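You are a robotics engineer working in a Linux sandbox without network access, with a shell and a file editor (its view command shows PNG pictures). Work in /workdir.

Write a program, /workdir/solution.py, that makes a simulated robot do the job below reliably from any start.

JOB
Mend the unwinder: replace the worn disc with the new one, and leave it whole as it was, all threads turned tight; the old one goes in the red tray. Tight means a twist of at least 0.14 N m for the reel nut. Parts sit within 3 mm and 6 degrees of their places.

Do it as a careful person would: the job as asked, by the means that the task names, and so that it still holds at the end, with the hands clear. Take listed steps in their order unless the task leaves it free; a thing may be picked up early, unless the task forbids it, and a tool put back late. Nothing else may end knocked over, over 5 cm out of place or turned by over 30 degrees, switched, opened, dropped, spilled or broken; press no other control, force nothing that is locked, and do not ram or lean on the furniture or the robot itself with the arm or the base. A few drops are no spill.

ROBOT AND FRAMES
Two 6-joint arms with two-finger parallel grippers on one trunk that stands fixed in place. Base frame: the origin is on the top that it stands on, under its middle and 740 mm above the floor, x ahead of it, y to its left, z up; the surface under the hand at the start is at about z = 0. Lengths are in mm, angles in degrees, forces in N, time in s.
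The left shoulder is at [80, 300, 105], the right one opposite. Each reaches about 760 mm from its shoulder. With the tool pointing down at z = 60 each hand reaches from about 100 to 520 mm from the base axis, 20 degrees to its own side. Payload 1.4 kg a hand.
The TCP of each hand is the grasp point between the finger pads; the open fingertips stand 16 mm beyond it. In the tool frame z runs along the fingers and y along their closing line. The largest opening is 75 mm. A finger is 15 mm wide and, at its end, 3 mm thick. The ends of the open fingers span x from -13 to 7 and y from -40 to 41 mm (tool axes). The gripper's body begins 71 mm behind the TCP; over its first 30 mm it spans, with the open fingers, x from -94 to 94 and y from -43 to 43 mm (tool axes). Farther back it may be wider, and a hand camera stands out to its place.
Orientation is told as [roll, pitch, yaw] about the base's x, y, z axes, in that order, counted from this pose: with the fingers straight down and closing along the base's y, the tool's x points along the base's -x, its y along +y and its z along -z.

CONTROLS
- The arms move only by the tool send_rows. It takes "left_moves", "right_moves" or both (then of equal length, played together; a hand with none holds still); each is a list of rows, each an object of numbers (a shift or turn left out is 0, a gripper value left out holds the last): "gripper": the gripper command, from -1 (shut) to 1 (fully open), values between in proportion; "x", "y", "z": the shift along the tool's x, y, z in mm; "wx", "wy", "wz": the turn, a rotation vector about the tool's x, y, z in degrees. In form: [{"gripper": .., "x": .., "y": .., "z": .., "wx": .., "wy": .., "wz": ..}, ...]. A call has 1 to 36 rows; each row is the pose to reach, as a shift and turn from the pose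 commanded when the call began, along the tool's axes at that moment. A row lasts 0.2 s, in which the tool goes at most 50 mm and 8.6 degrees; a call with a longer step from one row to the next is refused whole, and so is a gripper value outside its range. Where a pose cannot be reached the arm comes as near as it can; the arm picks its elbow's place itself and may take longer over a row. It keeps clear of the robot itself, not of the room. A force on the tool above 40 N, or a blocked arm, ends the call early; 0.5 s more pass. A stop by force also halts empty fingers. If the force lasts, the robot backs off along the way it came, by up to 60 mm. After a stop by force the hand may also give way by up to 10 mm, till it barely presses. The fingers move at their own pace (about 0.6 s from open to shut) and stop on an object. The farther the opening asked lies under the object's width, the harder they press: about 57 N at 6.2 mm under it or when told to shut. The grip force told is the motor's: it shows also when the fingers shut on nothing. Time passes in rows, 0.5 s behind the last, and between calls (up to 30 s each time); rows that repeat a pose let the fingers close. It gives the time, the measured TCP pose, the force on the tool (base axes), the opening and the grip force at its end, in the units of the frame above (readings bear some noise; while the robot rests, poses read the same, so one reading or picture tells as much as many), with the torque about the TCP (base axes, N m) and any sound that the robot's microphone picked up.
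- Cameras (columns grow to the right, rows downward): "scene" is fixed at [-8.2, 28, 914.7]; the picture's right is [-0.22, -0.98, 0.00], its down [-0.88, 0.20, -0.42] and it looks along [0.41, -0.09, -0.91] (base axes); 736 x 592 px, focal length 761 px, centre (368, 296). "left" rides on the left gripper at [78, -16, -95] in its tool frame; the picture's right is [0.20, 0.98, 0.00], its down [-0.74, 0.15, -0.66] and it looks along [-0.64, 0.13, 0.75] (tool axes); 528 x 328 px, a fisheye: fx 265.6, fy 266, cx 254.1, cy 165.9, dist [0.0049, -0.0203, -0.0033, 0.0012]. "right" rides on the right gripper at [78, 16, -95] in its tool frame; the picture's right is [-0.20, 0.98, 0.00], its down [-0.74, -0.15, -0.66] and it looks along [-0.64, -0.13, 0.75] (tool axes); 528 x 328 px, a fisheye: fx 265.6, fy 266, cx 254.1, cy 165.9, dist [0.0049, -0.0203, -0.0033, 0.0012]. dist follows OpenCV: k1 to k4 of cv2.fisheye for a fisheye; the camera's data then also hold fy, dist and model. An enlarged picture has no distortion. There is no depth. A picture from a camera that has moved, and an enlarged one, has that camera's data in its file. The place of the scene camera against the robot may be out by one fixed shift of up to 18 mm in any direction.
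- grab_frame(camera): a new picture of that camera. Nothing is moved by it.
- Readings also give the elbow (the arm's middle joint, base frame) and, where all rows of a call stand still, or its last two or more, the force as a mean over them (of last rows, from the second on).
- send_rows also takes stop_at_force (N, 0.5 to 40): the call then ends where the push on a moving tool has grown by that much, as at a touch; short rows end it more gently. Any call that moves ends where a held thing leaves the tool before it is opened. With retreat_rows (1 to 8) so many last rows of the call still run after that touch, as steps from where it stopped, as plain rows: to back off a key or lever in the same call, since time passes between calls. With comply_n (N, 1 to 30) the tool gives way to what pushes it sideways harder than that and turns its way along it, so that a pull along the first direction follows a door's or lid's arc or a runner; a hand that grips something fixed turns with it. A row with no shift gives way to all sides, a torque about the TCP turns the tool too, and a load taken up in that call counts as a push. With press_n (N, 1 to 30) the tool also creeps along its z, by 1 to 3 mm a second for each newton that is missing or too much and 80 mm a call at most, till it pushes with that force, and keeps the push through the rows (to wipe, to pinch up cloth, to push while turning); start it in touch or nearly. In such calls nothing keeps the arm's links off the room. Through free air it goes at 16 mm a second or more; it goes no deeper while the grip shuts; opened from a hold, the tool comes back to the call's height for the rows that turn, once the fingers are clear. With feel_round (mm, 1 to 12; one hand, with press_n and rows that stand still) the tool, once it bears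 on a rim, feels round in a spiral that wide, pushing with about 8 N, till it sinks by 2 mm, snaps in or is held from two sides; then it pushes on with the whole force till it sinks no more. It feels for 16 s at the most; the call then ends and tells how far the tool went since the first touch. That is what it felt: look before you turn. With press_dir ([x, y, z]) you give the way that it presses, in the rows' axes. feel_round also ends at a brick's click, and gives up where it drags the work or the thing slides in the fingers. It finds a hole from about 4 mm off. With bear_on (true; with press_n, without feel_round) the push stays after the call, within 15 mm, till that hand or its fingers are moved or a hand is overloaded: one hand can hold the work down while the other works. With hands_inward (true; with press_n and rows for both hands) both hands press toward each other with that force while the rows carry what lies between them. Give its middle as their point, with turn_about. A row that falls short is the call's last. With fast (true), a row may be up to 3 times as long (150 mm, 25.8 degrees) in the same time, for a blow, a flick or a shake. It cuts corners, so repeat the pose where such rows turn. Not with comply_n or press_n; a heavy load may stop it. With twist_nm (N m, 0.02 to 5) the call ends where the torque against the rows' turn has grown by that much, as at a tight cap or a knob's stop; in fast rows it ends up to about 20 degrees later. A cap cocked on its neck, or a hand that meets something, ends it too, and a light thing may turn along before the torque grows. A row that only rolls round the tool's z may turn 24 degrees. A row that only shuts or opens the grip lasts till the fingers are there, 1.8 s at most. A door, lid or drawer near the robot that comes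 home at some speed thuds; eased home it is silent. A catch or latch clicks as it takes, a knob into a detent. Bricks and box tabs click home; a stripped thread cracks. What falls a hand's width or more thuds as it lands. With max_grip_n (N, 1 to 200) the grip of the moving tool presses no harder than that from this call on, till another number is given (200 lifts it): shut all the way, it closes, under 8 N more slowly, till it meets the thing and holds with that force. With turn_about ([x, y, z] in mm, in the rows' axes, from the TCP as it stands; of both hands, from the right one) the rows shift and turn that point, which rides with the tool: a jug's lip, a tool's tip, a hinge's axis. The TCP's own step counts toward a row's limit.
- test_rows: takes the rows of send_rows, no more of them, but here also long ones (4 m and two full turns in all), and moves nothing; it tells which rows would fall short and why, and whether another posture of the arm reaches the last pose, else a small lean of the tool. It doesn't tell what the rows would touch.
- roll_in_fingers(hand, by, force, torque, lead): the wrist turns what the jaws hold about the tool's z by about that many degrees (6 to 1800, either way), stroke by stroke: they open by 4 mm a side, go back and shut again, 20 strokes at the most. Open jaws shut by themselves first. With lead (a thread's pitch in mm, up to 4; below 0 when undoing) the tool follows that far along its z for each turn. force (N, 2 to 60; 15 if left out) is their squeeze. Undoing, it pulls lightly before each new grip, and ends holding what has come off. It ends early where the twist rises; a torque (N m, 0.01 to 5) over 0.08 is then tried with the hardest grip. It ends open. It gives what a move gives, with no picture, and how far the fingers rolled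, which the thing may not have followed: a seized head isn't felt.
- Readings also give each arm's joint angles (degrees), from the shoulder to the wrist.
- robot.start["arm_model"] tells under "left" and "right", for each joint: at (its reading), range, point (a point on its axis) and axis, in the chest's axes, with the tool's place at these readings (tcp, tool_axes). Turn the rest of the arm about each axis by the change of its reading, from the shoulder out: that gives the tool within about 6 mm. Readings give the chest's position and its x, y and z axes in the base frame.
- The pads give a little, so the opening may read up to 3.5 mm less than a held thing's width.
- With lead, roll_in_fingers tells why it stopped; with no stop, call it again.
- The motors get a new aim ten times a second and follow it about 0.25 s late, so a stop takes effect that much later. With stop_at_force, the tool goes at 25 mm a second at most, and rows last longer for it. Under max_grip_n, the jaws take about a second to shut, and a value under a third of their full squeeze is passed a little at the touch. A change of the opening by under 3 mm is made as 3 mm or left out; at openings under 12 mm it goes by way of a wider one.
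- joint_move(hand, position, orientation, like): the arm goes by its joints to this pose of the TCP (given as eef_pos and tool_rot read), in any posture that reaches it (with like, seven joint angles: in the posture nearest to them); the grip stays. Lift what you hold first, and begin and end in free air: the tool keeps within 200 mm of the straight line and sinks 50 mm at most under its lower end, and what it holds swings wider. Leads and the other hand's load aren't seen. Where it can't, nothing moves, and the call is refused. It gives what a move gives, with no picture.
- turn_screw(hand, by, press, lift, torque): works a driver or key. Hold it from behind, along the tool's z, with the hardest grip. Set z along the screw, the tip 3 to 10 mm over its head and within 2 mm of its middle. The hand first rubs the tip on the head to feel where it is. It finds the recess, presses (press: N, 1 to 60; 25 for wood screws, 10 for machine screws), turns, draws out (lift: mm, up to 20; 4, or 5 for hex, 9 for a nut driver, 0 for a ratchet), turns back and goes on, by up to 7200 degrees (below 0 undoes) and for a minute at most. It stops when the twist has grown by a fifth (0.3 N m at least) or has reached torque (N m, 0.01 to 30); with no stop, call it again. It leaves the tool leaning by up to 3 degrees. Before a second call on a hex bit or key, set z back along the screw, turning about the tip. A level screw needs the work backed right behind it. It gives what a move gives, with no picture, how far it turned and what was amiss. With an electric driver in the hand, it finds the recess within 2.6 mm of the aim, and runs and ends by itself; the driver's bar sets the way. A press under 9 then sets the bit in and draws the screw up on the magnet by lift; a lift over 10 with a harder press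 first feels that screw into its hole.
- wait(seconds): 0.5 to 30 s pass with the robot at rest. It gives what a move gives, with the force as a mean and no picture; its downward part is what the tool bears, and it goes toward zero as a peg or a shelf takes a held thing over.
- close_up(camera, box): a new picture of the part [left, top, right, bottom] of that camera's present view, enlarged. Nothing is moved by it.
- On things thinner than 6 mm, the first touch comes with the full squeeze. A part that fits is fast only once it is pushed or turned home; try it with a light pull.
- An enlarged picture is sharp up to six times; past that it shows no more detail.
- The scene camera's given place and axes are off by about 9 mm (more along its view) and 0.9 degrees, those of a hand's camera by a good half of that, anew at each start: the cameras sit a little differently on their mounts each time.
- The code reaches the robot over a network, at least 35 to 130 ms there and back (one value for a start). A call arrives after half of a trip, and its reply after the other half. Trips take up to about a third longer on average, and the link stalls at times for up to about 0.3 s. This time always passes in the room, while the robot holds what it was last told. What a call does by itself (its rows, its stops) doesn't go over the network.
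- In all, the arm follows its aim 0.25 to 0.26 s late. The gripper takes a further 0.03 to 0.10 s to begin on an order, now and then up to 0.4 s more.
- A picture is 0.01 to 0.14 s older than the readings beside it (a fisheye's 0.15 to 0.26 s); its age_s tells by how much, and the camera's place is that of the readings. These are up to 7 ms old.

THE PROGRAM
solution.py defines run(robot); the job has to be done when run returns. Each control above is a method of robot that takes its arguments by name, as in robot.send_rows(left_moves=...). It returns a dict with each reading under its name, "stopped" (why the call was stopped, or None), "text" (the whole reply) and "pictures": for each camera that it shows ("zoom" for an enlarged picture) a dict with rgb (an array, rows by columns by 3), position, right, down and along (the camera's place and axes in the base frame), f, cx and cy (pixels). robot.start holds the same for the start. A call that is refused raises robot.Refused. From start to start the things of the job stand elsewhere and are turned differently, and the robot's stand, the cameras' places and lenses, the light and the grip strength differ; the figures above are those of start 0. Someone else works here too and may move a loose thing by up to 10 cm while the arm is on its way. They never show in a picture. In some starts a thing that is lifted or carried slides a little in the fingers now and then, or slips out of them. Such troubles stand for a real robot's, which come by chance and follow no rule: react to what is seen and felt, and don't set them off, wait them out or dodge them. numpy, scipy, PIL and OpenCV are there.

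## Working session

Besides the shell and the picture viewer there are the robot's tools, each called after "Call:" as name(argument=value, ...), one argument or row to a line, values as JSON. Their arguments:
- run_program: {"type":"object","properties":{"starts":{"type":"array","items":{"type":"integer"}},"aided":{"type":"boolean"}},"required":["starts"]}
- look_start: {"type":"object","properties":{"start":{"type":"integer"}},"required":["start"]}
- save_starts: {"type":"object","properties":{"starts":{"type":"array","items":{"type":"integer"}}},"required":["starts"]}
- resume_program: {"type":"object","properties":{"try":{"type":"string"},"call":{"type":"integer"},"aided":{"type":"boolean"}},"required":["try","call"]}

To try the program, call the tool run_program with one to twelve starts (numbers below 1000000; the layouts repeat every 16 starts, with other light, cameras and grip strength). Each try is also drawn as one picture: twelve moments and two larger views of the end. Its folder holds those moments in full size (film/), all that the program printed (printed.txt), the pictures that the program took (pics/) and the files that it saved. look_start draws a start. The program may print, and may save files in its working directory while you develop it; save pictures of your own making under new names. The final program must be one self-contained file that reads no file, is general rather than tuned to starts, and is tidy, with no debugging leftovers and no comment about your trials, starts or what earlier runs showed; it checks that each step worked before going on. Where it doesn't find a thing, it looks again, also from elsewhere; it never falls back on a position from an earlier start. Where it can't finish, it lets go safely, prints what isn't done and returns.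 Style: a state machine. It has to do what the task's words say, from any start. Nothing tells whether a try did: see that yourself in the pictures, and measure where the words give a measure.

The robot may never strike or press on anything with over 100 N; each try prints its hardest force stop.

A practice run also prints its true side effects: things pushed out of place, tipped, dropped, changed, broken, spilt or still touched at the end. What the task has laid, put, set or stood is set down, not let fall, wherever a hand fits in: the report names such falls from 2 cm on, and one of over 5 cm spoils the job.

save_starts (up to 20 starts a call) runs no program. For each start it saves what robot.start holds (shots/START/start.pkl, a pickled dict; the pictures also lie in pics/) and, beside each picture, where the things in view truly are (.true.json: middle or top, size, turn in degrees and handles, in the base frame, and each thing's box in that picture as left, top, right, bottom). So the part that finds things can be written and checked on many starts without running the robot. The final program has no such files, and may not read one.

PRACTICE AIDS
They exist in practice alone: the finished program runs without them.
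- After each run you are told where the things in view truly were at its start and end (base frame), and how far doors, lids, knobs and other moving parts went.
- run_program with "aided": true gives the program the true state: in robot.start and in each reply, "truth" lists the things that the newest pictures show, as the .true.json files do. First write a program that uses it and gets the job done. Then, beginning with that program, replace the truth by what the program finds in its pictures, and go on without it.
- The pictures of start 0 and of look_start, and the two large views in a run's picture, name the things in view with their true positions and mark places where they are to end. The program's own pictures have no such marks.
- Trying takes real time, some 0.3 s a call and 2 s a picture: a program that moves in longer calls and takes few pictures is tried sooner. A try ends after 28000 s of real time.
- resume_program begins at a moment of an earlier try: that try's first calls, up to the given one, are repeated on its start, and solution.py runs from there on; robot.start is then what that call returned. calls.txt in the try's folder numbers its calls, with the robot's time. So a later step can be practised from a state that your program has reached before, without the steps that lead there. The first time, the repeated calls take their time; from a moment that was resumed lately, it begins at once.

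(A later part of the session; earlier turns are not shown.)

```bash
cd /workdir && cat src/50_* src/55_*
```

```text
# ---------------------------------------------------------------- what is where

SURE = 0.55  # the quality from which a sight is believed
REST = -30.0  # an idle arm waits turned outward


class Bench:
    """The robot's cameras and arms, and what they have found out about the things."""

    def __init__(self, robot):
        self.scene = SceneCamera(robot)
        self.arms = [Arm(robot, side, robot.start["arm_model"][side], robot.start)
                     for side in ("left", "right")]
        self.active = None  # the arm that is out over the table
        self.stack = {part: part.seat for part in WORN_STACK}  # heights on the spindle
        self.loose = {}  # the poses of the parts that lie elsewhere
        self.missing = {}  # where the parts that have to be looked for were last
        self.failed_grasps = []
        self.tray = self.board = None

    def use(self, arm):
        """Send the other arm out of the way."""
        if self.active not in (None, arm):
            self.active.travel(self.active.lookout(REST))
        self.active = arm
        return arm

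    def arms_for(self, point):
        """Both arms, the one that has that point better at hand first."""
        return sorted(self.arms, key=lambda arm: abs(apart(point, arm.foot) - 295))

    def lose(self, part, place):
        self.loose.pop(part, None)
        self.missing[part] = part.middle(place) * FLAT

    # -- seeing

    def sight(self, arm, shape, guess, play, tilt, others=(), any_turn=False, sure=SURE):
        """Where the hand camera finds a shape near the guess, or None."""
        view = arm.look(guess.at(UP * shape.middle), shape.extent + play)
        sight = locate(view, shape, guess, play, tilt, [*others, *arm.load], any_turn)
        return sight.pose if sight.quality >= sure else None

    def overlook(self, arm, point):
        """Go to where the camera looks down on that point, clear of what stands behind."""
        way = (point - arm.foot) * FLAT
        stance = point * FLAT - unit(way) * 45
        stance[0] = np.clip(stance[0], 135, max(340, arm.station.p[0]))
        way = stance - arm.foot
        self.use(arm).travel(arm.aloft(arm.foot + unit(way) * np.clip(length(way), 175, 420), 0))

    def viewpoints(self, arms):
        if arms[0].station is None or self.board is None:
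            yield self.scene
        for arm in arms:
            for inward in (20, 55, -15):
                self.use(arm).travel(arm.lookout(inward))
                yield arm
            yield self.scene

    def search(self, name, shape, heights, arms, genuine=lambda view, pose: True):
        """Look for an upright shape all over the table, from one place after the other."""
        postures = [pose for z in heights for pose in shape.turns(upright(UP * z))]
        for eye in self.viewpoints(arms):
            for guess in scan(eye.frame(), shape, postures):
                view = eye.look(guess.at(UP * shape.middle), shape.extent + 15)
                sight = locate(view, shape, guess, 10, 2)
                if sight.quality >= SURE and genuine(view, sight.pose):
                    place = view.on_level(view.project(sight.pose.p), guess.p[2])
                    return upright(place, bearing(sight.pose.R[:, 0]))
        raise Trouble(f"the {name} is not to be seen")

    def find_unwinder(self, arms):
        return self.search("unwinder", unwinder(self.stack), [0], arms)

    def find_tray(self, arms):
        self.tray = self.search("red tray", TRAY, [0], arms,
                                lambda view, pose: RED.fills(view, pose, 60, TRAY_FLOOR))

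    def find_new_disc(self):
        place = self.search(NEW_DISC.name, DISC, [0, BOARD_TOP], self.arms, NEW_DISC.shows_in)
        self.loose[NEW_DISC] = self.board = place

    def visit_tray(self, arm):
        for _ in range(3):
            self.overlook(arm, self.tray.p)
            tray = self.sight(arm, TRAY, self.tray, 40, 1.5, any_turn=True)
            if tray and abs(tray.p[2]) < 15:
                self.tray = upright(tray.p * FLAT, bearing(tray.R[:, 0]))
                return
            self.find_tray([arm])
        raise Trouble("the red tray is not where it was seen")

    def in_tray(self, part):
        return part in self.loose and np.abs(self.tray.local(self.loose[part].p)).max() < 48

    def visit_unwinder(self, arm):
        """Bring the hand over the unwinder and see where exactly it stands."""
        shape = unwinder(self.stack)
        for _ in range(3):
            before = arm.station
            self.use(arm).travel(arm.aloft(before.p, 15))
            pose = (self.sight(arm, shape, before, 8, 1)
                    or self.sight(arm, shape, before, 35, 1, any_turn=True))
            arm.station = pose or self.find_unwinder([arm])
            if pose and apart(pose.p, before.p) < 8:
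                return
        raise Trouble("the unwinder is not where it was seen")

    def sight_spindle(self, arm):
        """See once more where the unwinder stands. The parts have play on the spindle,
        so the spindle's own outline has the last word. Tells whether it was there."""
        shape = unwinder(self.stack)
        view = arm.look(arm.station.at(UP * shape.middle), shape.extent + 5)
        whole = locate(view, shape, arm.station, 8, 0.6, arm.load)
        if whole.quality < SURE:
            return False
        arm.station = whole.pose
        alone = refine(view, SPINDLE._replace(drums=shape.drums), whole.pose, 2, 0.01, arm.load,
                       spreads=(3, 2, 1.5))
        if alone.quality > 0.7 and NUT not in self.stack:
            tip, seen = (sight.pose.at(UP * SPINDLE_TIP) for sight in (whole, alone))
            shift = view.on_level(view.project(seen), tip[2]) - tip
            arm.station = whole.pose.moved(unit(shift) * min(length(shift), 1.2))
        return True

    def sight_on_spindle(self, arm, part):
        below = unwinder({other: z for other, z in self.stack.items() if other is not part})
        guess = arm.station @ upright(UP * self.stack[part])
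        pose = self.sight(arm, part.shape, guess, 8, 2, [(below, arm.station)])
        if pose is None or apart(pose.p, guess.p) > 4:
            raise Trouble(f"the {part.name} is not to be seen on the spindle")
        self.stack[part] = arm.station.local(pose.p)[2]
        return pose

    def check_grip(self, arm):
        """Make sure that the fingers still feel the part."""
        if abs(arm.opening - arm.held_width) > 5:
            part, arm.held = arm.held, None
            self.lose(part, arm.pose @ arm.in_hand)
            raise Trouble(f"the {part.name} has slipped out of the fingers")

    def check_hold(self, arm):
        """See how the part sits in the fingers. Tells whether that was to be seen."""
        shape = arm.held.shape
        arm.rest()
        self.check_grip(arm)
        view = arm.look(arm.held.middle(arm.pose @ arm.in_hand), shape.extent + 8)
        sight = locate_held(view, shape, view.tool @ arm.in_hand, view.tool.at(PADS))
        if sight.quality >= SURE:
            arm.in_hand = view.tool.inverse() @ sight.pose
        return sight.quality >= SURE

    # -- parts that may lie anywhere, and any way up

    def examine(self, arm, part, point):
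        """Look down on that point, and give the part's pose if it lies about there."""
        self.overlook(arm, point)
        view = arm.look(point * FLAT + UP * 20, part.shape.extent + 70)
        others = [(unwinder(self.stack), arm.station)]
        postures = part.postures(point * FLAT + UP * BOARD_TOP / 2)
        if REEL in self.stack and apart(point, arm.station.p) < 90:
            postures += part.postures(arm.station.at(UP * (REEL.seat + 31)))
        taken = [other.middle(place) for other, place in self.loose.items() if other is not part]
        for sight in comb(view, part.shape, part.tint, postures, 65, others):
            place, middle = sight.pose, part.middle(sight.pose)
            if (sight.quality > 0.66 and sight.evidence > 3.5 and part.shows_in(view, place)
                    and -14 < part.foot(place)[2] < (95 if apart(middle, arm.station.p) < 60 else 40)
                    and apart(middle, arm.station.p) > 12
                    and all(length(middle - other) > 22 for other in taken)
                    and sum(apart(middle, tried.at(PADS)) < 15 for tried in self.failed_grasps) < 4):
                flipped = part.shape is DISC and place.axis[2] < 0
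                return place @ Pose(UP * part.height, turn([180, 0, 0])) if flipped else place
        return None

    def look_on_spindle(self, arm, part):
        """The height at which the part sits on the spindle, or None."""
        self.use(arm).travel(arm.aloft(arm.station.p, 15).moved(UP * 8), opening=WIDEST)
        view = arm.look(arm.station.at(UP * (part.seat / 2 + 65)), part.shape.extent + 35)
        others = [(unwinder(self.stack), arm.station)]
        sights = [locate(view, part.shape, arm.station @ upright(UP * z), 8, 5, others)
                  for z in np.arange(part.seat, SPINDLE_TIP + 3, 7.5)]
        for sight in sorted(sights, key=lambda sight: -sight.evidence):
            *off, z = arm.station.local(sight.pose.p)
            if (sight.quality > 0.7 and length(off) < 4 and z > part.seat - 3
                    and part.shows_in(view, sight.pose)):
                return z
        return None

    def find_missing(self, part):
        """Look on the spindle, then outward from where the part was last, from either side."""
        last, arm = self.missing[part], self.arms_for(self.arms[0].station.p)[0]
        height = self.look_on_spindle(arm, part) if apart(last, arm.station.p) < 70 else None
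        if height is not None:
            self.stack[part] = height
            del self.missing[part]
            return
        tiles = [np.array([x, y, 0.0]) for x in range(0, 600, 110) for y in range(-660, 700, 110)]
        for side in (0, 1):
            for tile in [last] + sorted(tiles, key=lambda tile: apart(tile, last)):
                arm = sorted(self.arms, key=lambda arm: apart(tile, arm.foot))[side]
                place = self.examine(arm, part, tile) if apart(tile, arm.foot) < 650 else None
                if place:
                    self.loose[part] = place
                    del self.missing[part]
                    return
        raise Impasse(f"the {part.name} is nowhere to be seen")

    # -- calibration

    def calibrate(self, arm, guess):
        """Learn the arm's true joint angles by looking at the unwinder from several sides."""
        shape, records = unwinder(self.stack), []
        toward = -np.sign(arm.foot[1]) * bearing(guess.p - arm.foot)
        self.use(arm).travel(arm.lookout(toward).moved(UP * 15))
        arm.station = guess
        for stance in (None, (160, 20, 0), (138, 15, 35), (138, 20, -35), (135, 36, 0)):
            if stance:
                arm.ease(self.facing(arm, *stance), stride=15, twist=7, tail=3)
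            play, tilt = {0: (55, 5), 1: (20, 2)}.get(len(records), (8, 2))
            pose = self.sight(arm, shape, arm.station, play, tilt, any_turn=not records)
            if pose:
                records.append((arm.q, arm.pose.inverse() @ pose))
                skew = arm.calibrate_joints(records, upright(guess.p, bearing(pose.R[:, 0])))
                if len(records) == 2:
                    arm.feel_friction()
            elif stance and not records:
                break
        if len(records) < 4:
            arm.station = None
            raise Trouble(f"the {arm.side} hand's camera does not find the unwinder")
        arm.mount_error = skew @ arm.mount_error

    @staticmethod
    def facing(arm, height, lean, yaw):
        """A pose over the unwinder, drawn back as far as the arm's reach demands."""
        pose = arm.over(arm.station.p + UP * height, lean, yaw)
        for back in np.arange(0, 260, 15):
            drawn = pose.moved(unit(arm.foot - arm.station.p) * back)
            if arm.reaches(drawn, 5):
                return drawn
        raise Trouble(f"the {arm.side} arm does not reach the unwinder")


# ---------------------------------------------------------------- room to work

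# Balls (place in the tool's frame, radius) that stand for one finger, and for the camera.
FINGER_BALLS = np.array([[4, 1, 13, 3], [-7, 1, 13, 3], [3, 4, -8, 5], [-21, 4, -8, 5],
                         [-3, 10, -38, 11], [-42, 10, -38, 11], [0, 20, -65, 15],
                         [-85, 20, -65, 15]], float)
CAMERA_BALLS = np.array([[78, -16, -95, 26], [78, 16, -95, 26]], float)
YAWS = (0, 20, -20, 40, -40, 55, -55, 70, -70, 85, -85)


class Block(NamedTuple):
    """Something in the way: an upright box of these half sizes, widened by a radius."""
    place: Pose
    radius: float
    top: float
    half: tuple = (0, 0)

    def beside(self, points):
        outside = np.maximum(np.abs(self.place.local(points)[..., :2]) - self.half, 0)
        return np.linalg.norm(outside, axis=-1) - self.radius

    def gap(self, points):
        beside, over = self.beside(points), points[..., 2] - self.top
        return (np.hypot(np.maximum(beside, 0), np.maximum(over, 0))
                + np.minimum(np.maximum(beside, over), 0))


class Grasp(NamedTuple):
    pose: Pose
    width: float
    cost: float = 0.0

    @property
    def opening(self):
        return min(self.width + 18, WIDEST)

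    def room(self, blocks):
        finger = FINGER_BALLS + [0, self.opening / 2, 0, 0]
        balls = np.r_[finger, finger * [1, -1, 1, 1], CAMERA_BALLS]
        points = self.pose.at(balls[:, :3])
        return min((np.min(block.gap(points) - balls[:, 3]) for block in blocks), default=99.0)


def ways_to_grasp(arm, part, place):
    """All grasps of a part. Those cost least that bring it nearest to how the spindle needs it."""
    middle, grip = part.middle(place), part.grip
    along = bearing(place.axis) - bearing(middle - arm.foot)
    level = abs(place.axis[2]) > 0.99
    for lean in (grip.lean, 30, 40, LEANS[1], 10, 0, -10, -20, LEANS[0]):
        for yaw in YAWS if level else (wrap(along), wrap(along + 180)):
            pose = arm.over(place.at(UP * grip.height), lean, yaw)
            held = lean_against(place.axis @ pose.R)
            if abs(held - grip.lean) < grip.give - 1:
                yield Grasp(pose, grip.width, abs(held - grip.lean) + abs(yaw) / 10)
                continue
            left_over = abs(held - np.clip(held, *LEANS))
            for other in part.other_grips:
                if abs(wrap(held - other.lean)) <= other.give:
                    pose = pose.moved(place.at(UP * other.height)
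                                      - pose.at(PADS + [0, other.aside, 0]))
                    lowest = pose.at(FINGER[[0, 2]])[:, 2].min()
                    pose = pose.moved(UP * max(part.foot(place)[2] + 0.5 - lowest, 0))
                    yield Grasp(pose, other.width, 35 + left_over + abs(yaw) / 10)
        if abs(place.axis[2]) < 0.3 and part is not REEL:
            for yaw in (wrap(along + 90), wrap(along - 90)):
                pose = arm.over(place.at(UP * part.height / 2) - UP * 4, lean, yaw)
                yield Grasp(pose, part.height - 1, 130 + abs(lean - 20) / 10)


def seen_bare(view, points, near):
    """Which points of a grid on the table show its own hue; most of the near ones do."""
    pixels = view.project(points)
    seen = view.shows(pixels) & (view.camera.local(points)[..., 2] > 0)
    log = np.log(view.colours(pixels) + 1)
    hue = (log[..., [0, 2]] - log[..., [1]]) * [1.6, 1]
    alike = seen & (np.linalg.norm(hue - np.median(hue[seen & near], axis=0), axis=2) < 0.13)
    alike = cv2.medianBlur(alike.astype(np.uint8), 3)
    _, patches = cv2.connectedComponents(cv2.morphologyEx(alike, cv2.MORPH_OPEN, round_brush(2)))
    return np.isin(patches, patches[near]) & (patches > 0)


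class Room:
    """Where the hands and the parts have room on the bench."""

    STEP = 5
    POINTS = np.dstack(np.meshgrid(np.arange(0, 600, STEP), np.arange(-700, 700, STEP), [0.0]))

    def __init__(self, bench):
        self.bench = bench
        self.clear = {}  # for each arm, how far each point lies from anything unknown

    def blocks(self, arm, but=None):
        bench, station = self.bench, arm.station
        blocks = [Block(station, 15, 16, (60, 50)), Block(bench.board, 75, BOARD_TOP),
                  Block(bench.tray, 15, TRAY_FLOOR, (50, 50))]
        blocks += [Block(station @ upright([64 * s, 53 * s, 0]), 12, 66) for s in (1, -1)]
        blocks += [Block(bench.tray @ upright(62 * heading(a), a), 4, 30, (0, 62))
                   for a in (0, 90, 180, 270)]
        blocks += [Block(station, radius, top) for radius, _, top in unwinder(
            {part: z for part, z in bench.stack.items() if part is not but}).drums]
        return blocks + [Block(upright(part.middle(place)), part.radius + 3,
                               part.middle(place)[2] + part.height / 2)
                         for part, place in bench.loose.items() if part is not but]

    def choose(self, arm, part, grasps, floor):
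        """The best of these grasps that the arm can come down to, or None.
        What is no higher than the floor on which the part lies does not count."""
        blocks = [block for block in self.blocks(arm, part) if block.top > floor + 7]

        def cost(grasp):
            tried = sum(apart(grasp.pose.p, other.p) < 25
                        and abs(grasp.pose.R[:, 1] @ other.R[:, 1]) > 0.85
                        for other in self.bench.failed_grasps)
            room = grasp.room(blocks)
            return grasp.cost + 60 * tried + 2 * max(8 - room, 0) + 15 * max(-1 - room, 0)

        for grasp in sorted(grasps, key=cost):
            nearer = grasp.pose.moved(unit((arm.foot - grasp.pose.p) * FLAT) * 8)
            if arm.reaches(grasp.pose) and arm.reaches(grasp.pose.moved(UP * 30)):
                if arm.can_go(*arm.way_down(grasp.pose), nearer):
                    return grasp
        return None

    def spindle_yaw(self, arm, part, lean, height):
        """How to turn the hand to move the part along the spindle at that lean, or None."""
        def pose(z, yaw):
            return arm.over(arm.station.at(UP * (z + part.grip.height)), lean, yaw)

        yaws = [yaw for yaw in YAWS if arm.reaches(pose(HIGH, yaw))]
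        grasps = [Grasp(pose(height, yaw), part.grip.width, abs(yaw) / 10) for yaw in yaws]
        grasp = self.choose(arm, part, grasps, height)
        return None if grasp is None else arm.yaw_of(grasp.pose)

    def survey(self, arm):
        """See where the table is bare."""
        reach = apart(self.POINTS, arm.foot)
        known = reach < 215
        for block in self.blocks(arm):
            known |= block.beside(self.POINTS) < 28
        for inward in (60, 25, -10):
            self.bench.use(arm).travel(arm.lookout(inward), opening=WIDEST)
            known |= seen_bare(arm.frame(), self.POINTS, reach < 330)
        known = cv2.medianBlur(known.astype(np.uint8), 7)
        self.clear[arm] = self.STEP * cv2.distanceTransform(known, cv2.DIST_L2, 5)

    def free_spots(self, arm, part, near, later=()):
        """Free spots of the table for the part, the best first, leaving room for later ones."""
        points, clear = self.POINTS[::3, ::3], self.clear[arm][::3, ::3]
        reach = apart(points, arm.foot)
        handy = (reach > 232) & (reach < 455) & (points[..., 0] > 130) & (clear > part.radius + 12)
        points, clear = points[handy], clear[handy]
        detour = apart(points, near) + np.abs(reach[handy] - 310) / 2
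        blocks, spots = self.blocks(arm, part), []
        for thing in sorted([part, *later], key=lambda thing: -thing.radius):
            gaps = np.min([block.beside(points) for block in blocks], axis=0) - thing.radius - 20
            scored = []
            for point, gap, free, way in zip(points, gaps, clear, detour):
                if gap > -8:
                    hand = arm.over(point + UP * thing.grip.height, thing.grip.lean)
                    gap = min(gap, free - 75, Grasp(hand, WIDEST).room(blocks) - 10)
                    scored.append((min(gap, 15) - 0.04 * way, point))
            spots = best_of(scored, 30)
            if thing is part or not spots:
                break
            blocks.append(Block(upright(spots[0]), thing.radius, thing.height))
        return spots
```

```bash
cd /workdir && cat src/60_* src/70_*
```

```text
# ---------------------------------------------------------------- handling the parts

class Hands:
    """Takes the parts, carries them and lets them go."""

    def __init__(self, bench, room):
        self.bench, self.room = bench, room

    def close_on(self, arm, part, place, grasp):
        """Go down to the grasp and shut the fingers."""
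        self.bench.failed_grasps.append(grasp.pose)
        arm.settle(grasp.pose, within=1.3, stride=6, tail=5, opening=grasp.opening)
        if length(arm.pose.p - grasp.pose.p) > 5:
            raise Trouble(f"the fingers do not get down to the {part.name}")
        in_hand = arm.pose.inverse() @ place
        in_hand.p[1] = grasp.pose.local(place.p)[1]
        arm.grip(0)
        if abs(arm.opening - grasp.width) > 5:
            raise Trouble(f"the fingers missed the {part.name}")
        self.bench.failed_grasps.clear()
        arm.held, arm.in_hand, arm.held_width = part, in_hand, arm.opening

    def take_on_spindle(self, arm, part):
        """Take hold of the topmost part on the spindle."""
        bench, grip = self.bench, part.grip
        bench.visit_unwinder(arm)
        yaw = self.room.spindle_yaw(arm, part, grip.lean, bench.stack[part])
        if yaw is None:
            raise Trouble(f"the {arm.side} hand cannot get at the {part.name}")

        def over(point):
            return arm.over(point, grip.lean, yaw)

        arm.travel(over(arm.station.at(UP * HIGH)), opening=WIDEST)
        arm.ease(over(arm.station.at(UP * (bench.stack[part] + grip.height + 22))),
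                 stride=12, tail=3)
        place = bench.sight_on_spindle(arm, part)
        self.close_on(arm, part, place, Grasp(over(place.at(UP * grip.height)), grip.width))
        del bench.stack[part]
        bench.check_hold(arm)

    def take_off(self, arm, part):
        self.take_on_spindle(arm, part)
        top = arm.station.at(UP * (SPINDLE_TIP + 15))
        arm.ease(arm.presenting(top, arm.yaw_of(arm.goal)), stride=5, tail=1)
        self.bench.check_grip(arm)

    def best_grasp(self, arm, part):
        place = self.bench.loose[part]
        return self.room.choose(self.bench.use(arm), part, ways_to_grasp(arm, part, place),
                                part.foot(place)[2])

    def pick_up(self, part, arms):
        """Take a part from where it lies, with the first of these arms that can. Gives that arm."""
        bench = self.bench
        for arm in arms:
            if not self.best_grasp(arm, part):
                continue
            place = bench.examine(arm, part, part.middle(bench.loose[part]))
            if place is None:
                bench.lose(part, bench.loose[part])
                raise Trouble(f"the {part.name} is not where it was")
            bench.loose[part] = place
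            if apart(place.p, bench.tray.p) < 110 + part.radius:
                bench.tray = bench.sight(arm, TRAY, bench.tray, 25, 0.5) or bench.tray
            grasp = self.best_grasp(arm, part)
            if grasp:
                self.lift(arm, part, grasp)
                return arm
        bench.lose(part, bench.loose[part])
        raise Trouble(f"neither hand can get at the {part.name}")

    def lift(self, arm, part, grasp):
        """Come down over the part, look again from close by, take it and rise."""
        bench, guess = self.bench, self.bench.loose[part]
        top = -part.foot(Pose(-guess.p, -guess.R))[2]
        *way, above = arm.way_down(grasp.pose)
        most = above.p[2] - grasp.pose.p[2]
        clear = min(top + 12 - grasp.pose.at(GRIP_SPOT)[2], most)
        arm.travel(*way, above, grasp.pose.moved(UP * min(clear + 30, most)), opening=WIDEST)
        arm.ease(grasp.pose.moved(UP * clear), stride=8, tail=3)
        place = bench.sight(arm, part.shape, guess, 10, 2, [(unwinder(bench.stack), arm.station)])
        if place is None:
            bench.failed_grasps.append(grasp.pose)
            raise Trouble(f"the {part.name} is not to be seen from close by")
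        shift = part.middle(place) - part.middle(guess)
        self.close_on(arm, part, place, grasp._replace(pose=grasp.pose.moved(shift)))
        del bench.loose[part]
        bench.check_hold(arm)
        arm.ease(arm.goal.moved(UP * 16), tail=0)
        arm.rise()
        bench.check_grip(arm)

    def set_down(self, arm, spots):
        """Lower the held part onto the first of these spots that the hand gets to,
        until it rests. Then let go and look at it."""
        bench, part = self.bench, arm.held
        for spot in spots:
            grasps = [Grasp(arm.presenting(spot, yaw), arm.held_width, abs(yaw) / 10)
                      for yaw in YAWS]
            grasp = self.room.choose(arm, part, grasps, spot[2])
            if grasp:
                break
        else:
            raise Trouble(f"there is no room to set the {part.name} down")
        yaw = arm.yaw_of(grasp.pose)
        top, above = arm.way_down(grasp.pose)
        arm.travel(top, above, min(above, grasp.pose.moved(UP * 30), key=lambda pose: pose.p[2]))
        bench.check_hold(arm)
        arm.ease(arm.presenting(spot + UP * 8, yaw), stride=6, tail=1)
        for depth in range(4, 30, 4):
            arm.ease(arm.presenting(spot - UP * depth, yaw), stride=2, tail=3)
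            if arm.pose.p[2] - arm.goal.p[2] > 4:
                break
        else:
            raise Trouble(f"the {part.name} finds nothing to rest on")
        guess = arm.pose @ arm.in_hand
        bench.lose(part, guess)
        arm.let_go(grasp.opening)
        arm.ease(arm.goal.moved(UP * 30), stride=6, tail=1)
        if guess.axis[2] > 0.99:
            place = bench.sight(arm, part.shape, guess, 8, 3)
            if place:
                bench.loose[part] = place
                del bench.missing[part]
        arm.rise()

    def threading_yaw(self, arm, rest):
        """The hand's turn for the spindle, or None if the part is not held the right way."""
        lean, grip = lean_against(arm.in_hand.axis), arm.held.grip
        if abs(lean - grip.lean) > grip.give or abs(arm.in_hand.axis[1]) > 0.1:
            return None
        return self.room.spindle_yaw(arm, arm.held, lean, rest)

    def thread(self, arm, rest):
        """Get the held part's hole over the spindle's tip; where it lands on the tip, lift it
        and try a little aside. Gives False if the part has to be taken anew for that."""
        bench = self.bench
        yaw = self.threading_yaw(arm, rest)
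        if yaw is None:
            return False

        def at(height):
            return arm.presenting(arm.station.at(UP * height), yaw)

        arm.travel(arm.aloft(arm.station.p), at(HIGH))
        outward = bearing(arm.station.p - arm.foot) + yaw
        tries = [np.zeros(3)] * 2 + [distance * heading(outward + a) for distance in (2.0, 3.6)
                                     for a in (180, 0, 120, 240, 60, 300)]
        for aside in tries:
            if not bench.check_hold(arm) or self.threading_yaw(arm, rest) is None:
                arm.rise()
                return False
            if not bench.sight_spindle(arm):
                bench.visit_unwinder(arm)
                raise Trouble("the spindle was not where it had been")
            arm.settle(at(SPINDLE_TIP + 10).moved(aside), at(SPINDLE_TIP + 4).moved(aside),
                       within=0.7, tail=5)
            arm.ease(at(SPINDLE_TIP - 11).moved(aside), stride=2, tail=2)
            if self.height_on_spindle(arm) < SPINDLE_TIP - 4.5:
                arm.station = arm.station.moved(aside)
                return True
            arm.ease(at(SPINDLE_TIP + 15), tail=3)
        raise Trouble(f"the {arm.held.name} does not go over the spindle's tip")

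    @staticmethod
    def height_on_spindle(arm):
        return arm.station.local(arm.pose.at(arm.in_hand.p))[2]

    def seat(self, arm, rest):
        """Lower the threaded part until it rests at that height, let go and look at it."""
        bench, part, yaw = self.bench, arm.held, arm.yaw_of(arm.goal)

        def at(height):
            return arm.presenting(arm.station.at(UP * height), yaw)

        for height in [*np.arange(self.height_on_spindle(arm) - 16, rest, -20), rest - 5]:
            arm.ease(at(height), stride=3, tail=2)
            for width in (2.0, 3.5, 5.5, None):
                reached = self.height_on_spindle(arm)
                if reached < max(height + 6, rest + 2.5):
                    break
                if width is None:
                    raise Trouble(f"the {part.name} does not go down the spindle")
                pose = at(max(height, reached - 7))
                arm.ease(*[pose.moved(width * share * heading(1050 * share))
                           for share in np.linspace(0.3, 1, 30)], at(height), tail=2)
        bench.lose(part, arm.pose @ arm.in_hand)
        arm.let_go(min(part.grip.width + 20, WIDEST))
        arm.ease(arm.goal.moved(UP * 24), stride=6, tail=1)
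        arm.rise()
        bench.find_missing(part)
        if abs(bench.stack.get(part, 0) - rest) > 2.5:
            raise Trouble(f"the {part.name} does not sit in its place")


# ---------------------------------------------------------------- the nut

class NutTurner:
    """Turns the nut stroke by stroke, and sees how high it stands on the spindle."""

    TIGHT = 0.25  # N m; the 0.14 that are asked for, with a margin for the reading's errors
    OPEN = NUT.grip.width + 26

    def __init__(self, bench, arm):
        self.bench, self.arm = bench, arm
        self.friction = 0.0  # the twist that is read when the hand turns nothing
        bench.visit_unwinder(arm)
        self.lean, self.sweep = self.widest_stroke()
        arm.ease(self.pose(0, 18), opening=WIDEST, stride=8, tail=3)
        self.measure()

    @property
    def height(self):
        return self.bench.stack[NUT]

    def pose(self, yaw, above=0.0):
        point = self.arm.station.at(UP * (self.height + NUT.grip.height + above))
        return self.arm.over(point, self.lean, yaw)

    def widest_stroke(self):
        top = self.arm.station.at(UP * (SPINDLE_TIP + NUT.grip.height))
        for sweep in (100, 85, 70, 55, 40):
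            for lean in (10, 15, 20, 28):
                if self.arm.can_go(*[self.arm.over(top, lean, sweep * k) for k in (0, 1, 0, -1)]):
                    return lean, sweep
        raise Trouble("the hand has no room to turn the nut")

    def measure(self):
        if not self.bench.sight_spindle(self.arm):
            raise Trouble("the unwinder is not where it was seen")
        self.bench.sight_on_spindle(self.arm, NUT)

    def take_hold(self, yaw):
        self.arm.travel(self.pose(0, 2), self.pose(yaw, 2), opening=self.OPEN, twist=20)
        self.arm.settle(self.pose(yaw), within=2.5, tail=3)
        self.arm.grip(0)
        if abs(self.arm.opening - NUT.grip.width) > 3.5:
            raise Trouble("the fingers missed the nut")

    def release(self):
        """Let go, turn the hand back and see how high the nut stands."""
        self.arm.let_go(self.OPEN)
        self.arm.travel(self.pose(0, 2), twist=20)
        self.measure()

    def stroke(self, way):
        """One whole stroke: way is 1 to undo the nut and -1 to do it up."""
        self.take_hold(-way * self.sweep)
        lead = way * PITCH * self.sweep / 180
        push, guard = (0, {}) if way > 0 else (-3, {"twist_nm": self.TIGHT})
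        self.arm.travel(self.pose(0, push + lead / 2), self.pose(way * self.sweep, push + lead),
                        twist=11, **guard)
        self.bench.stack[NUT] += lead

    def is_free(self):
        """Try the gripped nut with a light pull."""
        goal = self.arm.goal
        self.arm.ease(goal.moved(UP * 5), tail=2)
        pulled = self.arm.pose.p[2]
        self.arm.ease(goal.moved(-UP * 2), tail=2)
        return pulled - self.arm.pose.p[2] > 2.5

    def twist_at(self, yaw, above):
        self.arm.travel(self.pose(yaw, above), twist=5)
        return self.arm.moment[2]

    def feel_friction(self):
        self.friction = np.mean([self.twist_at(-2.5 * i, 18) for i in range(1, 11)][2:])

    def careful_stroke(self):
        """Do the nut up in small steps, feeling the twist. Tells whether it has come tight."""
        self.take_hold(self.sweep)
        yaw, step, twists = self.sweep, 2.0, [0.0, 0.0]
        while yaw - step > -self.sweep:
            yaw -= step
            twists.append(self.twist_at(yaw, -2) - self.friction)
            if np.mean(twists[-3:]) >= self.TIGHT:
                return True
            step = 8.0 if twists[-1] < 0.45 * self.TIGHT else 2.0
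        return False


# ---------------------------------------------------------------- the job

class Job:
    """The state machine. A state is a step with the part that it deals with. Each step goes
    by what the bench knows, so it can be entered again after a trouble."""

    TRIES = 10
    REGRASPS = 6

    def __init__(self, robot):
        self.troubles = (Trouble, robot.Refused)
        self.bench = Bench(robot)
        self.room = Room(self.bench)
        self.hands = Hands(self.bench, self.room)
        self.main = self.helper = None  # the main arm is the one better placed for the unwinder
        self.states = [(self.calibrate_cameras, None), (self.calibrate_arms, None),
                       (self.survey, None), (self.unscrew, NUT),
                       *[(self.park, part) for part in (NUT, BUSH, REEL, HUB)],
                       (self.discard, WORN_DISC),
                       *[(self.fit, part) for part in MENDED_STACK],
                       (self.tighten, NUT), (self.inspect, None)]

    def run(self):
        failures = 0
        while self.states and failures < self.TRIES:
            step, part = self.states[0]
            try:
                if failures:
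                    self.recover()
                step(part)
                self.states.pop(0)
                failures = 0
            except self.troubles as trouble:
                print(f"Trouble: {trouble}.")
                failures += self.TRIES // 2 if isinstance(trouble, Impasse) else 1
        if self.states:
            self.give_up()
        else:
            print("The unwinder is mended, its nut is tight and the worn disc is in the tray.")

    # -- after a trouble

    def recover(self):
        """Bring the working hand back to carrying height, with its part if it still has it."""
        arm = self.bench.active
        arm.rest()
        if arm.held:
            with suppress(Trouble):
                self.bench.check_grip(arm)
        arm.sag = np.clip(arm.sag, -0.4, 0.4)
        if not arm.held:
            arm.let_go(np.clip(arm.opening + (16 if arm.squeeze > 5 else 0), 30, WIDEST))
        arm.ease(arm.way_down(arm.pose)[1], stride=6, tail=1)
        arm.rise()
        arm.resync(arm.command)

    def give_up(self):
        """Set down what is held, clear the hands and tell what is left to do."""
        arm = self.bench.active
        with suppress(*self.troubles):
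            self.recover()
        with suppress(*self.troubles):
            if arm.held:
                self.put_aside(arm)
            self.bench.use(None)
        steps = [step.__name__.replace("_", " ") + (f" the {part.name}" if part else "")
                 for step, part in self.states]
        print(f"Not done: {'; '.join(steps)}.")

    # -- shared moves

    def fetch(self, part, arms):
        """Get the part into a hand from wherever it is. Gives that arm."""
        bench = self.bench
        if bench.active.held:
            return bench.active
        if part in bench.missing:
            bench.find_missing(part)
        if part in bench.stack:
            self.hands.take_off(arms[0], part)
            return arms[0]
        return self.hands.pick_up(part, arms)

    def put_aside(self, arm):
        """Set the held part down near by, where it can be taken anew."""
        near = (arm.pose.p + arm.station.p) / 2
        self.hands.set_down(arm, self.room.free_spots(arm, arm.held, near))

    # -- the states

    def calibrate_cameras(self, _):
        for arm in self.bench.arms:
            self.bench.use(arm).learn_mount()
            arm.resync(arm.q)
            arm.rise()
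            arm.calibrate_camera()
            arm.travel(arm.lookout(REST).moved(UP * 15))
            arm.learn_table()

    def calibrate_arms(self, _):
        bench = self.bench
        guess = bench.find_unwinder(bench.arms)
        self.main, self.helper = bench.arms_for(guess.p)
        for arm in (self.helper, self.main):
            if arm.station is None:
                bench.calibrate(arm, guess)

    def survey(self, _):
        bench = self.bench
        bench.use(self.helper)
        bench.find_tray(bench.arms[::-1])
        bench.find_new_disc()
        self.room.survey(self.helper)

    def unscrew(self, _):
        turner = NutTurner(self.bench, self.main)
        for _ in range(40):
            turner.stroke(1)
            free = turner.height > THREAD_START - 2 and turner.is_free()
            turner.release()
            if free:
                self.main.rise()
                return
        raise Impasse("the nut does not come off")

    def park(self, part):
        """Until the part lies somewhere clear of the unwinder."""
        bench, arm = self.bench, self.main
        for _ in range(self.REGRASPS):
            if part in bench.missing:
                bench.find_missing(part)
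            if part in bench.loose and apart(bench.loose[part].p, arm.station.p) > 75 + part.radius:
                return
            if not bench.active.held:
                self.room.survey(arm)
            later = [other for other in bench.stack if other not in (part, WORN_DISC)]
            spots = self.room.free_spots(arm, part, arm.station.p, later)
            if self.fetch(part, [arm, self.helper]) is arm:
                self.hands.set_down(arm, spots)
            else:
                self.put_aside(self.helper)
        raise Trouble(f"the {part.name} does not stay where it is put")

    def discard(self, part):
        """Until the part has been set down in the red tray."""
        bench = self.bench
        arms = bench.arms_for(bench.tray.p)
        for _ in range(self.REGRASPS):
            arm = self.fetch(part, arms)
            if arm is not arms[0]:
                self.put_aside(arm)
                continue
            bench.visit_tray(arm)
            self.hands.set_down(arm, [bench.tray.at(UP * TRAY_FLOOR)])
            if part in bench.missing:
                bench.find_missing(part)
            if bench.in_tray(part):
                return
        raise Trouble(f"the {part.name} does not stay in the tray")

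    def fit(self, part):
        """Until the part has been seated on the spindle."""
        bench, hands = self.bench, self.hands
        rest = THREAD_START if part is NUT else part.seat
        for _ in range(self.REGRASPS):
            if part in bench.missing:
                bench.find_missing(part)
            if part in bench.stack:
                hands.take_on_spindle(self.main, part)
                return hands.seat(self.main, rest)
            arms = [self.main, self.helper]
            if part in bench.loose and apart(bench.loose[part].p, self.main.foot) > 465:
                arms.reverse()
            arm = self.fetch(part, arms)
            if hands.thread(arm, rest):
                return hands.seat(arm, rest)
            self.put_aside(arm)
        raise Trouble(f"the {part.name} cannot be taken the right way up")

    def tighten(self, _):
        turner = NutTurner(self.bench, self.main)
        turner.feel_friction()
        for _ in range(45):
            tight = False
            if turner.height > NUT.seat + 1.3:
                turner.stroke(-1)
            else:
                tight = turner.careful_stroke()
            turner.release()
            if tight:
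                self.main.rise()
                return
        raise Impasse("the nut does not come tight")

    def inspect(self, _):
        """See that the nut is down on its seat and the worn disc in the tray; clear the hands."""
        bench = self.bench
        bench.visit_unwinder(self.main)
        bench.sight_on_spindle(self.main, NUT)
        if abs(bench.stack[NUT] - NUT.seat) > 2.5:
            raise Impasse("the nut is not down on its seat")
        if WORN_DISC in bench.loose:
            bench.lose(WORN_DISC, bench.loose[WORN_DISC])
            bench.find_missing(WORN_DISC)
            bench.visit_tray(bench.active)
        if not bench.in_tray(WORN_DISC):
            self.discard(WORN_DISC)
        bench.use(None)


def run(robot):
    Job(robot).run()
```

```bash
cd /workdir && cat dev/main.py dev/debug.py b.sh sm.sh st.sh lg.sh
```

```text
def print(*a): log('PRINT',*a)
def _framed(s,v,*a,**k): keep(kind='view',side=getattr(s,'side','scene'),tag=_who(),view=packview(v),truth=_n[2])
_wrap(Arm,'frame',_framed);_wrap(SceneCamera,'frame',_framed);_wrap(SceneCamera,'look',_framed)
_wrap(Arm,'calibrate_joints',lambda s,r,*a:log('  cal',s.zeros,s.station.p,r.p,turn_vector(r.R)))
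_wrap(Arm,'calibrate_camera',lambda s,r:log('  cam',r,s.mount_error.p))
_wrap(Arm,'feel_friction',lambda s,r:log('  stick',s.stickiness*10))
_wrap(Bench,'search',lambda s,r,n,*a:(log('FOUND',n,r.p,round(bearing(r.R[:,0]))),tell(n+' base' if n=='unwinder' else n)))
_tn=lambda p:'string reel' if p is REEL else p.name
_wrap(Bench,'examine',lambda s,r,A,p,pt:(log('EXAM',A.side[0],p.name,pt[:2],'->',r and (p.middle(r),round(angle_between(r.axis,UP)),round(bearing(r.axis)))),r and tell(_tn(p))))
_wrap(Bench,'look_on_spindle',lambda s,r,A,p:log('ONSP',p.name,r))
_wrap(Room,'choose',lambda s,r,A,p,*a:r and log('  CHOSE',_who()[:24],A.side[0],'yaw',round(A.yaw_of(r.pose)),'lean',round(lean_against(UP@r.pose.R)),'w',round(r.width),'cost',round(r.cost),'at',r.pose.at(GRIP_SPOT)))
_wrap(Room,'survey',lambda s,r,A:cv2.imwrite(f'bare{_n[0]}.png',np.clip(s.clear[A]*2+60*(s.clear[A]>0),0,255).astype(np.uint8).T[::-1,::-1]))
_wrap(Bench,'check_hold',lambda s,r,A:log('  HOLD',r,A.held.name,A.in_hand.local(GRIP_SPOT),'lean',round(lean_against(A.in_hand.axis),1),'roll',round(57.3*A.in_hand.axis[1],1)))
_wrap(NutTurner,'measure',lambda s,r:log('NUT',round(s.height,2),s.lean,s.sweep))
_wrap(NutTurner,'is_free',lambda s,r:log('FREE',r,round(s.height,2)))
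_wrap(NutTurner,'twist_at',lambda s,r,y,a:log('TW',y,r,round(s.friction,3)))
_wrap(Hands,'thread',lambda s,r,*a:log('THREAD',r))
def _note(view,shape,s,guess,others=()):
    o=Outline(view,shape,s.pose,others);ok=np.zeros(0,bool);m=UP*shape.middle
    if len(o.points): e,w=o.search(1.5);ok=(w>0)&(np.abs(e)<1.2)
    log('  see',_who(),f'q={s.quality:.2f} n={len(ok)}','at',s.pose.p,'off',s.pose.at(m)-guess.at(m),turn_vector(s.pose.R@guess.R.T))
    keep(kind='fit',pose=tuple(s.pose),guess=tuple(guess),q=s.quality,uv=o.pixels,ok=ok,middle=shape.middle)
_comb=comb;_held=locate_held
def comb(view,shape,tint,postures,reach,others=()):
    g=globals();noisy=g['locate'];g['locate']=_locate
    try: S=_comb(view,shape,tint,postures,reach,others)
    finally: g['locate']=noisy
    if S: _note(view,shape,S[0],postures[0],others)
    return S
def locate_held(view,shape,guess,pivot): s=_held(view,shape,guess,pivot);_note(view,shape,s,guess);return s
_wrap(Bench,'sight_spindle',lambda s,r,A:keep(kind='fit',pose=tuple(A.station),uv=[],ok=[],q=1,middle=0))
import functools
def _state(name):
    f=getattr(Job,name)
    @functools.wraps(f)
    def g(s,*a):
        checkpoint(s);log('STATE',name,getattr(a[0],'name','') if a else '',f'real {time.time()-_t0:.0f}')
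        try: return f(s,*a)
        except Trouble: raise
        except Exception: log('Error',traceback.format_exc(limit=-3));raise
    setattr(Job,name,g)
_t0=time.time()
for _k in 'calibrate_cameras calibrate_arms survey unscrew park discard fit tighten inspect recover give_up'.split(): _state(_k)
def run(robot):
    robot=Spy(robot);job=restore(robot) if 'STATE' in globals() else Job(robot)
    if 'STOP_AFTER' in globals(): job.states=job.states[:STOP_AFTER]
    try:
        if 'RECOVER' in globals(): job.recover()
        job.run()
    except SystemExit: pass
    checkpoint(job);log('END',f'real {time.time()-_t0:.0f}')
# ---- development hooks
import builtins, pickle, time, sys, traceback
np.set_printoptions(precision=1,suppress=True,linewidth=190)
_f=open('log.txt','w');_pk=open('log.pkl','wb');_n=[0,0.,None]
def log(*a): builtins.print(f'[{_n[0]} {_n[1]:.0f}s]',*a,file=_f,flush=True)
def keep(**k): pickle.dump(dict(call=_n[0],**k),_pk);_pk.flush()
def packview(v):
    d={k:x for k,x in v.__dict__.items() if k not in('smooth','rgb','fingers','slope_maps','camera','tool')}
    d['png']=cv2.imencode('.png',v.rgb)[1];d['fpng']=cv2.imencode('.png',v.fingers)[1];d['camera']=tuple(v.camera);d['tool']=None if v.tool is None else tuple(v.tool)
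    return d
_known=('head pan','time_s','left_','right_','chest','left joints','right joints')
class Spy:
    def __init__(s,r): s._r=r;s.start=r.start;s.Refused=r.Refused
    def __getattr__(s,n):
        f=getattr(s._r,n)
        def g(**k):
            try: r=f(**k)
            except s.Refused as e: log('REFUSED',n,e);raise
            _n[0]+=1;_n[1]=r.get('time_s',_n[1]);s.last=r
            if _n[0]>globals().get('MAX_CALLS',2500): log('Error TOO LONG');raise SystemExit
            if r.get('truth') and r.get('pictures'): _n[2]={t['name']:t for t in r['truth'] if 'centre' in t}
            if n not in('close_up','grab_frame','test_rows'):
                x=[l for l in r['text'].split('\n') if not l.startswith(_known)]
                if x or r['stopped']: log('  TEXT',n,x,r['stopped'])
            return r
        return g
def _wrap(cls,name,after):
    f=getattr(cls,name)
    def g(s,*a,**k):
        r=f(s,*a,**k);after(s,r,*a,**k);return r
    setattr(cls,name,g)
def _who(): return '<'.join([f.name for f in traceback.extract_stack()[::-1] if f.name not in('g','_who','<lambda>','_played','_looked','locate','<listcomp>','_note','comb','locate_held','_framed')][:3])
def _played(s,r,*a,**k): log(' ',s.side[0],_who(),'p',s.pose.p,'miss',s.pose.p-s.goal.p,turn_vector(s.pose.R@s.goal.R.T),'dq',s.q-s.command,'F',s.force,'Mz',s.moment[2],'w',s.opening,s.squeeze)
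def _looked(s,v,*a,**k): keep(kind='view',side=s.side,tag=_who(),view=packview(v),q=s.q,w=s.opening,truth=_n[2])
_wrap(Arm,'play',_played);_wrap(Arm,'look',_looked)
_locate=locate
def locate(view,shape,guess,play,tilt,others=(),any_turn=False):
    s=_locate(view,shape,guess,play,tilt,others,any_turn);m=UP*shape.middle
    o=Outline(view,shape,s.pose,others);ok=np.zeros(0,bool)
    if len(o.points): e,w=o.search(1.5);ok=(w>0)&(np.abs(e)<1.2)
    log('  see',_who(),f'q={s.quality:.2f} n={len(ok)}','at',s.pose.p,'off',s.pose.at(m)-guess.at(m),turn_vector(s.pose.R@guess.R.T))
    keep(kind='fit',pose=tuple(s.pose),guess=tuple(guess),q=s.quality,uv=o.pixels,ok=ok,middle=shape.middle,play=play,tilt=tilt);return s
def scene_zoom(robot,p,radius=100,tag='scene'):
    if not hasattr(scene_zoom,'v'): scene_zoom.v=View(robot.grab_frame(camera='scene')['pictures']['scene'])
    V=scene_zoom.v;u=V.project(p);h=V.scale(p)*radius
    v=View(robot.close_up(camera='scene',box=np.clip(np.r_[u-h,u+h],0,np.r_[V.size,V.size]).astype(int).tolist())['pictures']['zoom']);keep(kind='view',side='scene',tag=tag,view=packview(v),truth=_n[2]);return v
def tell(*names):
    for n,t in (_n[2] or {}).items():
        if any(k in n for k in names): log('  TRUE',n,t['centre'],t.get('size'),'yaw',t.get('yaw'),'tilt',t.get('tilt'),t.get('foot_top_z'))
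import io,base64
class _P(pickle.Pickler):
    def persistent_id(s,o):
        if isinstance(o,Spy): return 'ROBOT'
        if isinstance(o,type) and o.__name__=='Refused': return 'REFUSED'
        if isinstance(o,type) and o.__module__==Pose.__module__: return o.__name__
        if type(o).__name__=='Part':
            for k,v in globals().items():
                if v is o and k.isupper(): return k
    def reducer_override(s,o):
        if isinstance(o,View): return object.__new__,(View,),{k:v for k,v in o.__dict__.items() if k not in('smooth','rgb','fingers','slope_maps')}
        return NotImplemented
def checkpoint(obj):
    with open(f'state_{_n[0]}.pkl','wb') as f: _P(f).dump(obj)
def restore(robot):
    class U(pickle.Unpickler):
        def persistent_load(s,k): return robot if k=='ROBOT' else robot.Refused if k=='REFUSED' else globals()[k]
    _n[0]=STATE_CALL;return U(io.BytesIO(base64.b64decode(STATE))).load()
#!/bin/sh
# b.sh [dev files...]: builds solution.py from src (+ debug hooks and dev files if any are given)
cd /workdir; if [ $# -gt 0 ]; then cat src/*.py dev/debug.py "$@" > solution.py; else cat src/*.py > solution.py; fi; python3 -m py_compile solution.py
#!/bin/sh
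for r in /workdir/runs/$1*; do echo "== $(basename $r): $(grep STATE $r/log.txt | tail -1) | $(tail -1 $r/log.txt | cut -c1-100)"; grep -E "PRINT|TEXT|REFUSED|Error" $r/log.txt | cut -c1-220 | head -${2:-6}; done
#!/bin/sh
# st.sh run call: embeds that checkpoint in dev/state.py
cd /workdir; echo "STATE_CALL=$2;STATE='$(base64 -w0 runs/$1/state_$2.pkl)'" > dev/state.py
#!/bin/sh
# lg.sh run regex: filtered log
grep -E "$2" /workdir/runs/$1/log.txt | sed -E 's/<run<run|<run<<module>|<run//; s/ +/ /g; s/\[ /[/g' | cut -c1-${3:-170}
```

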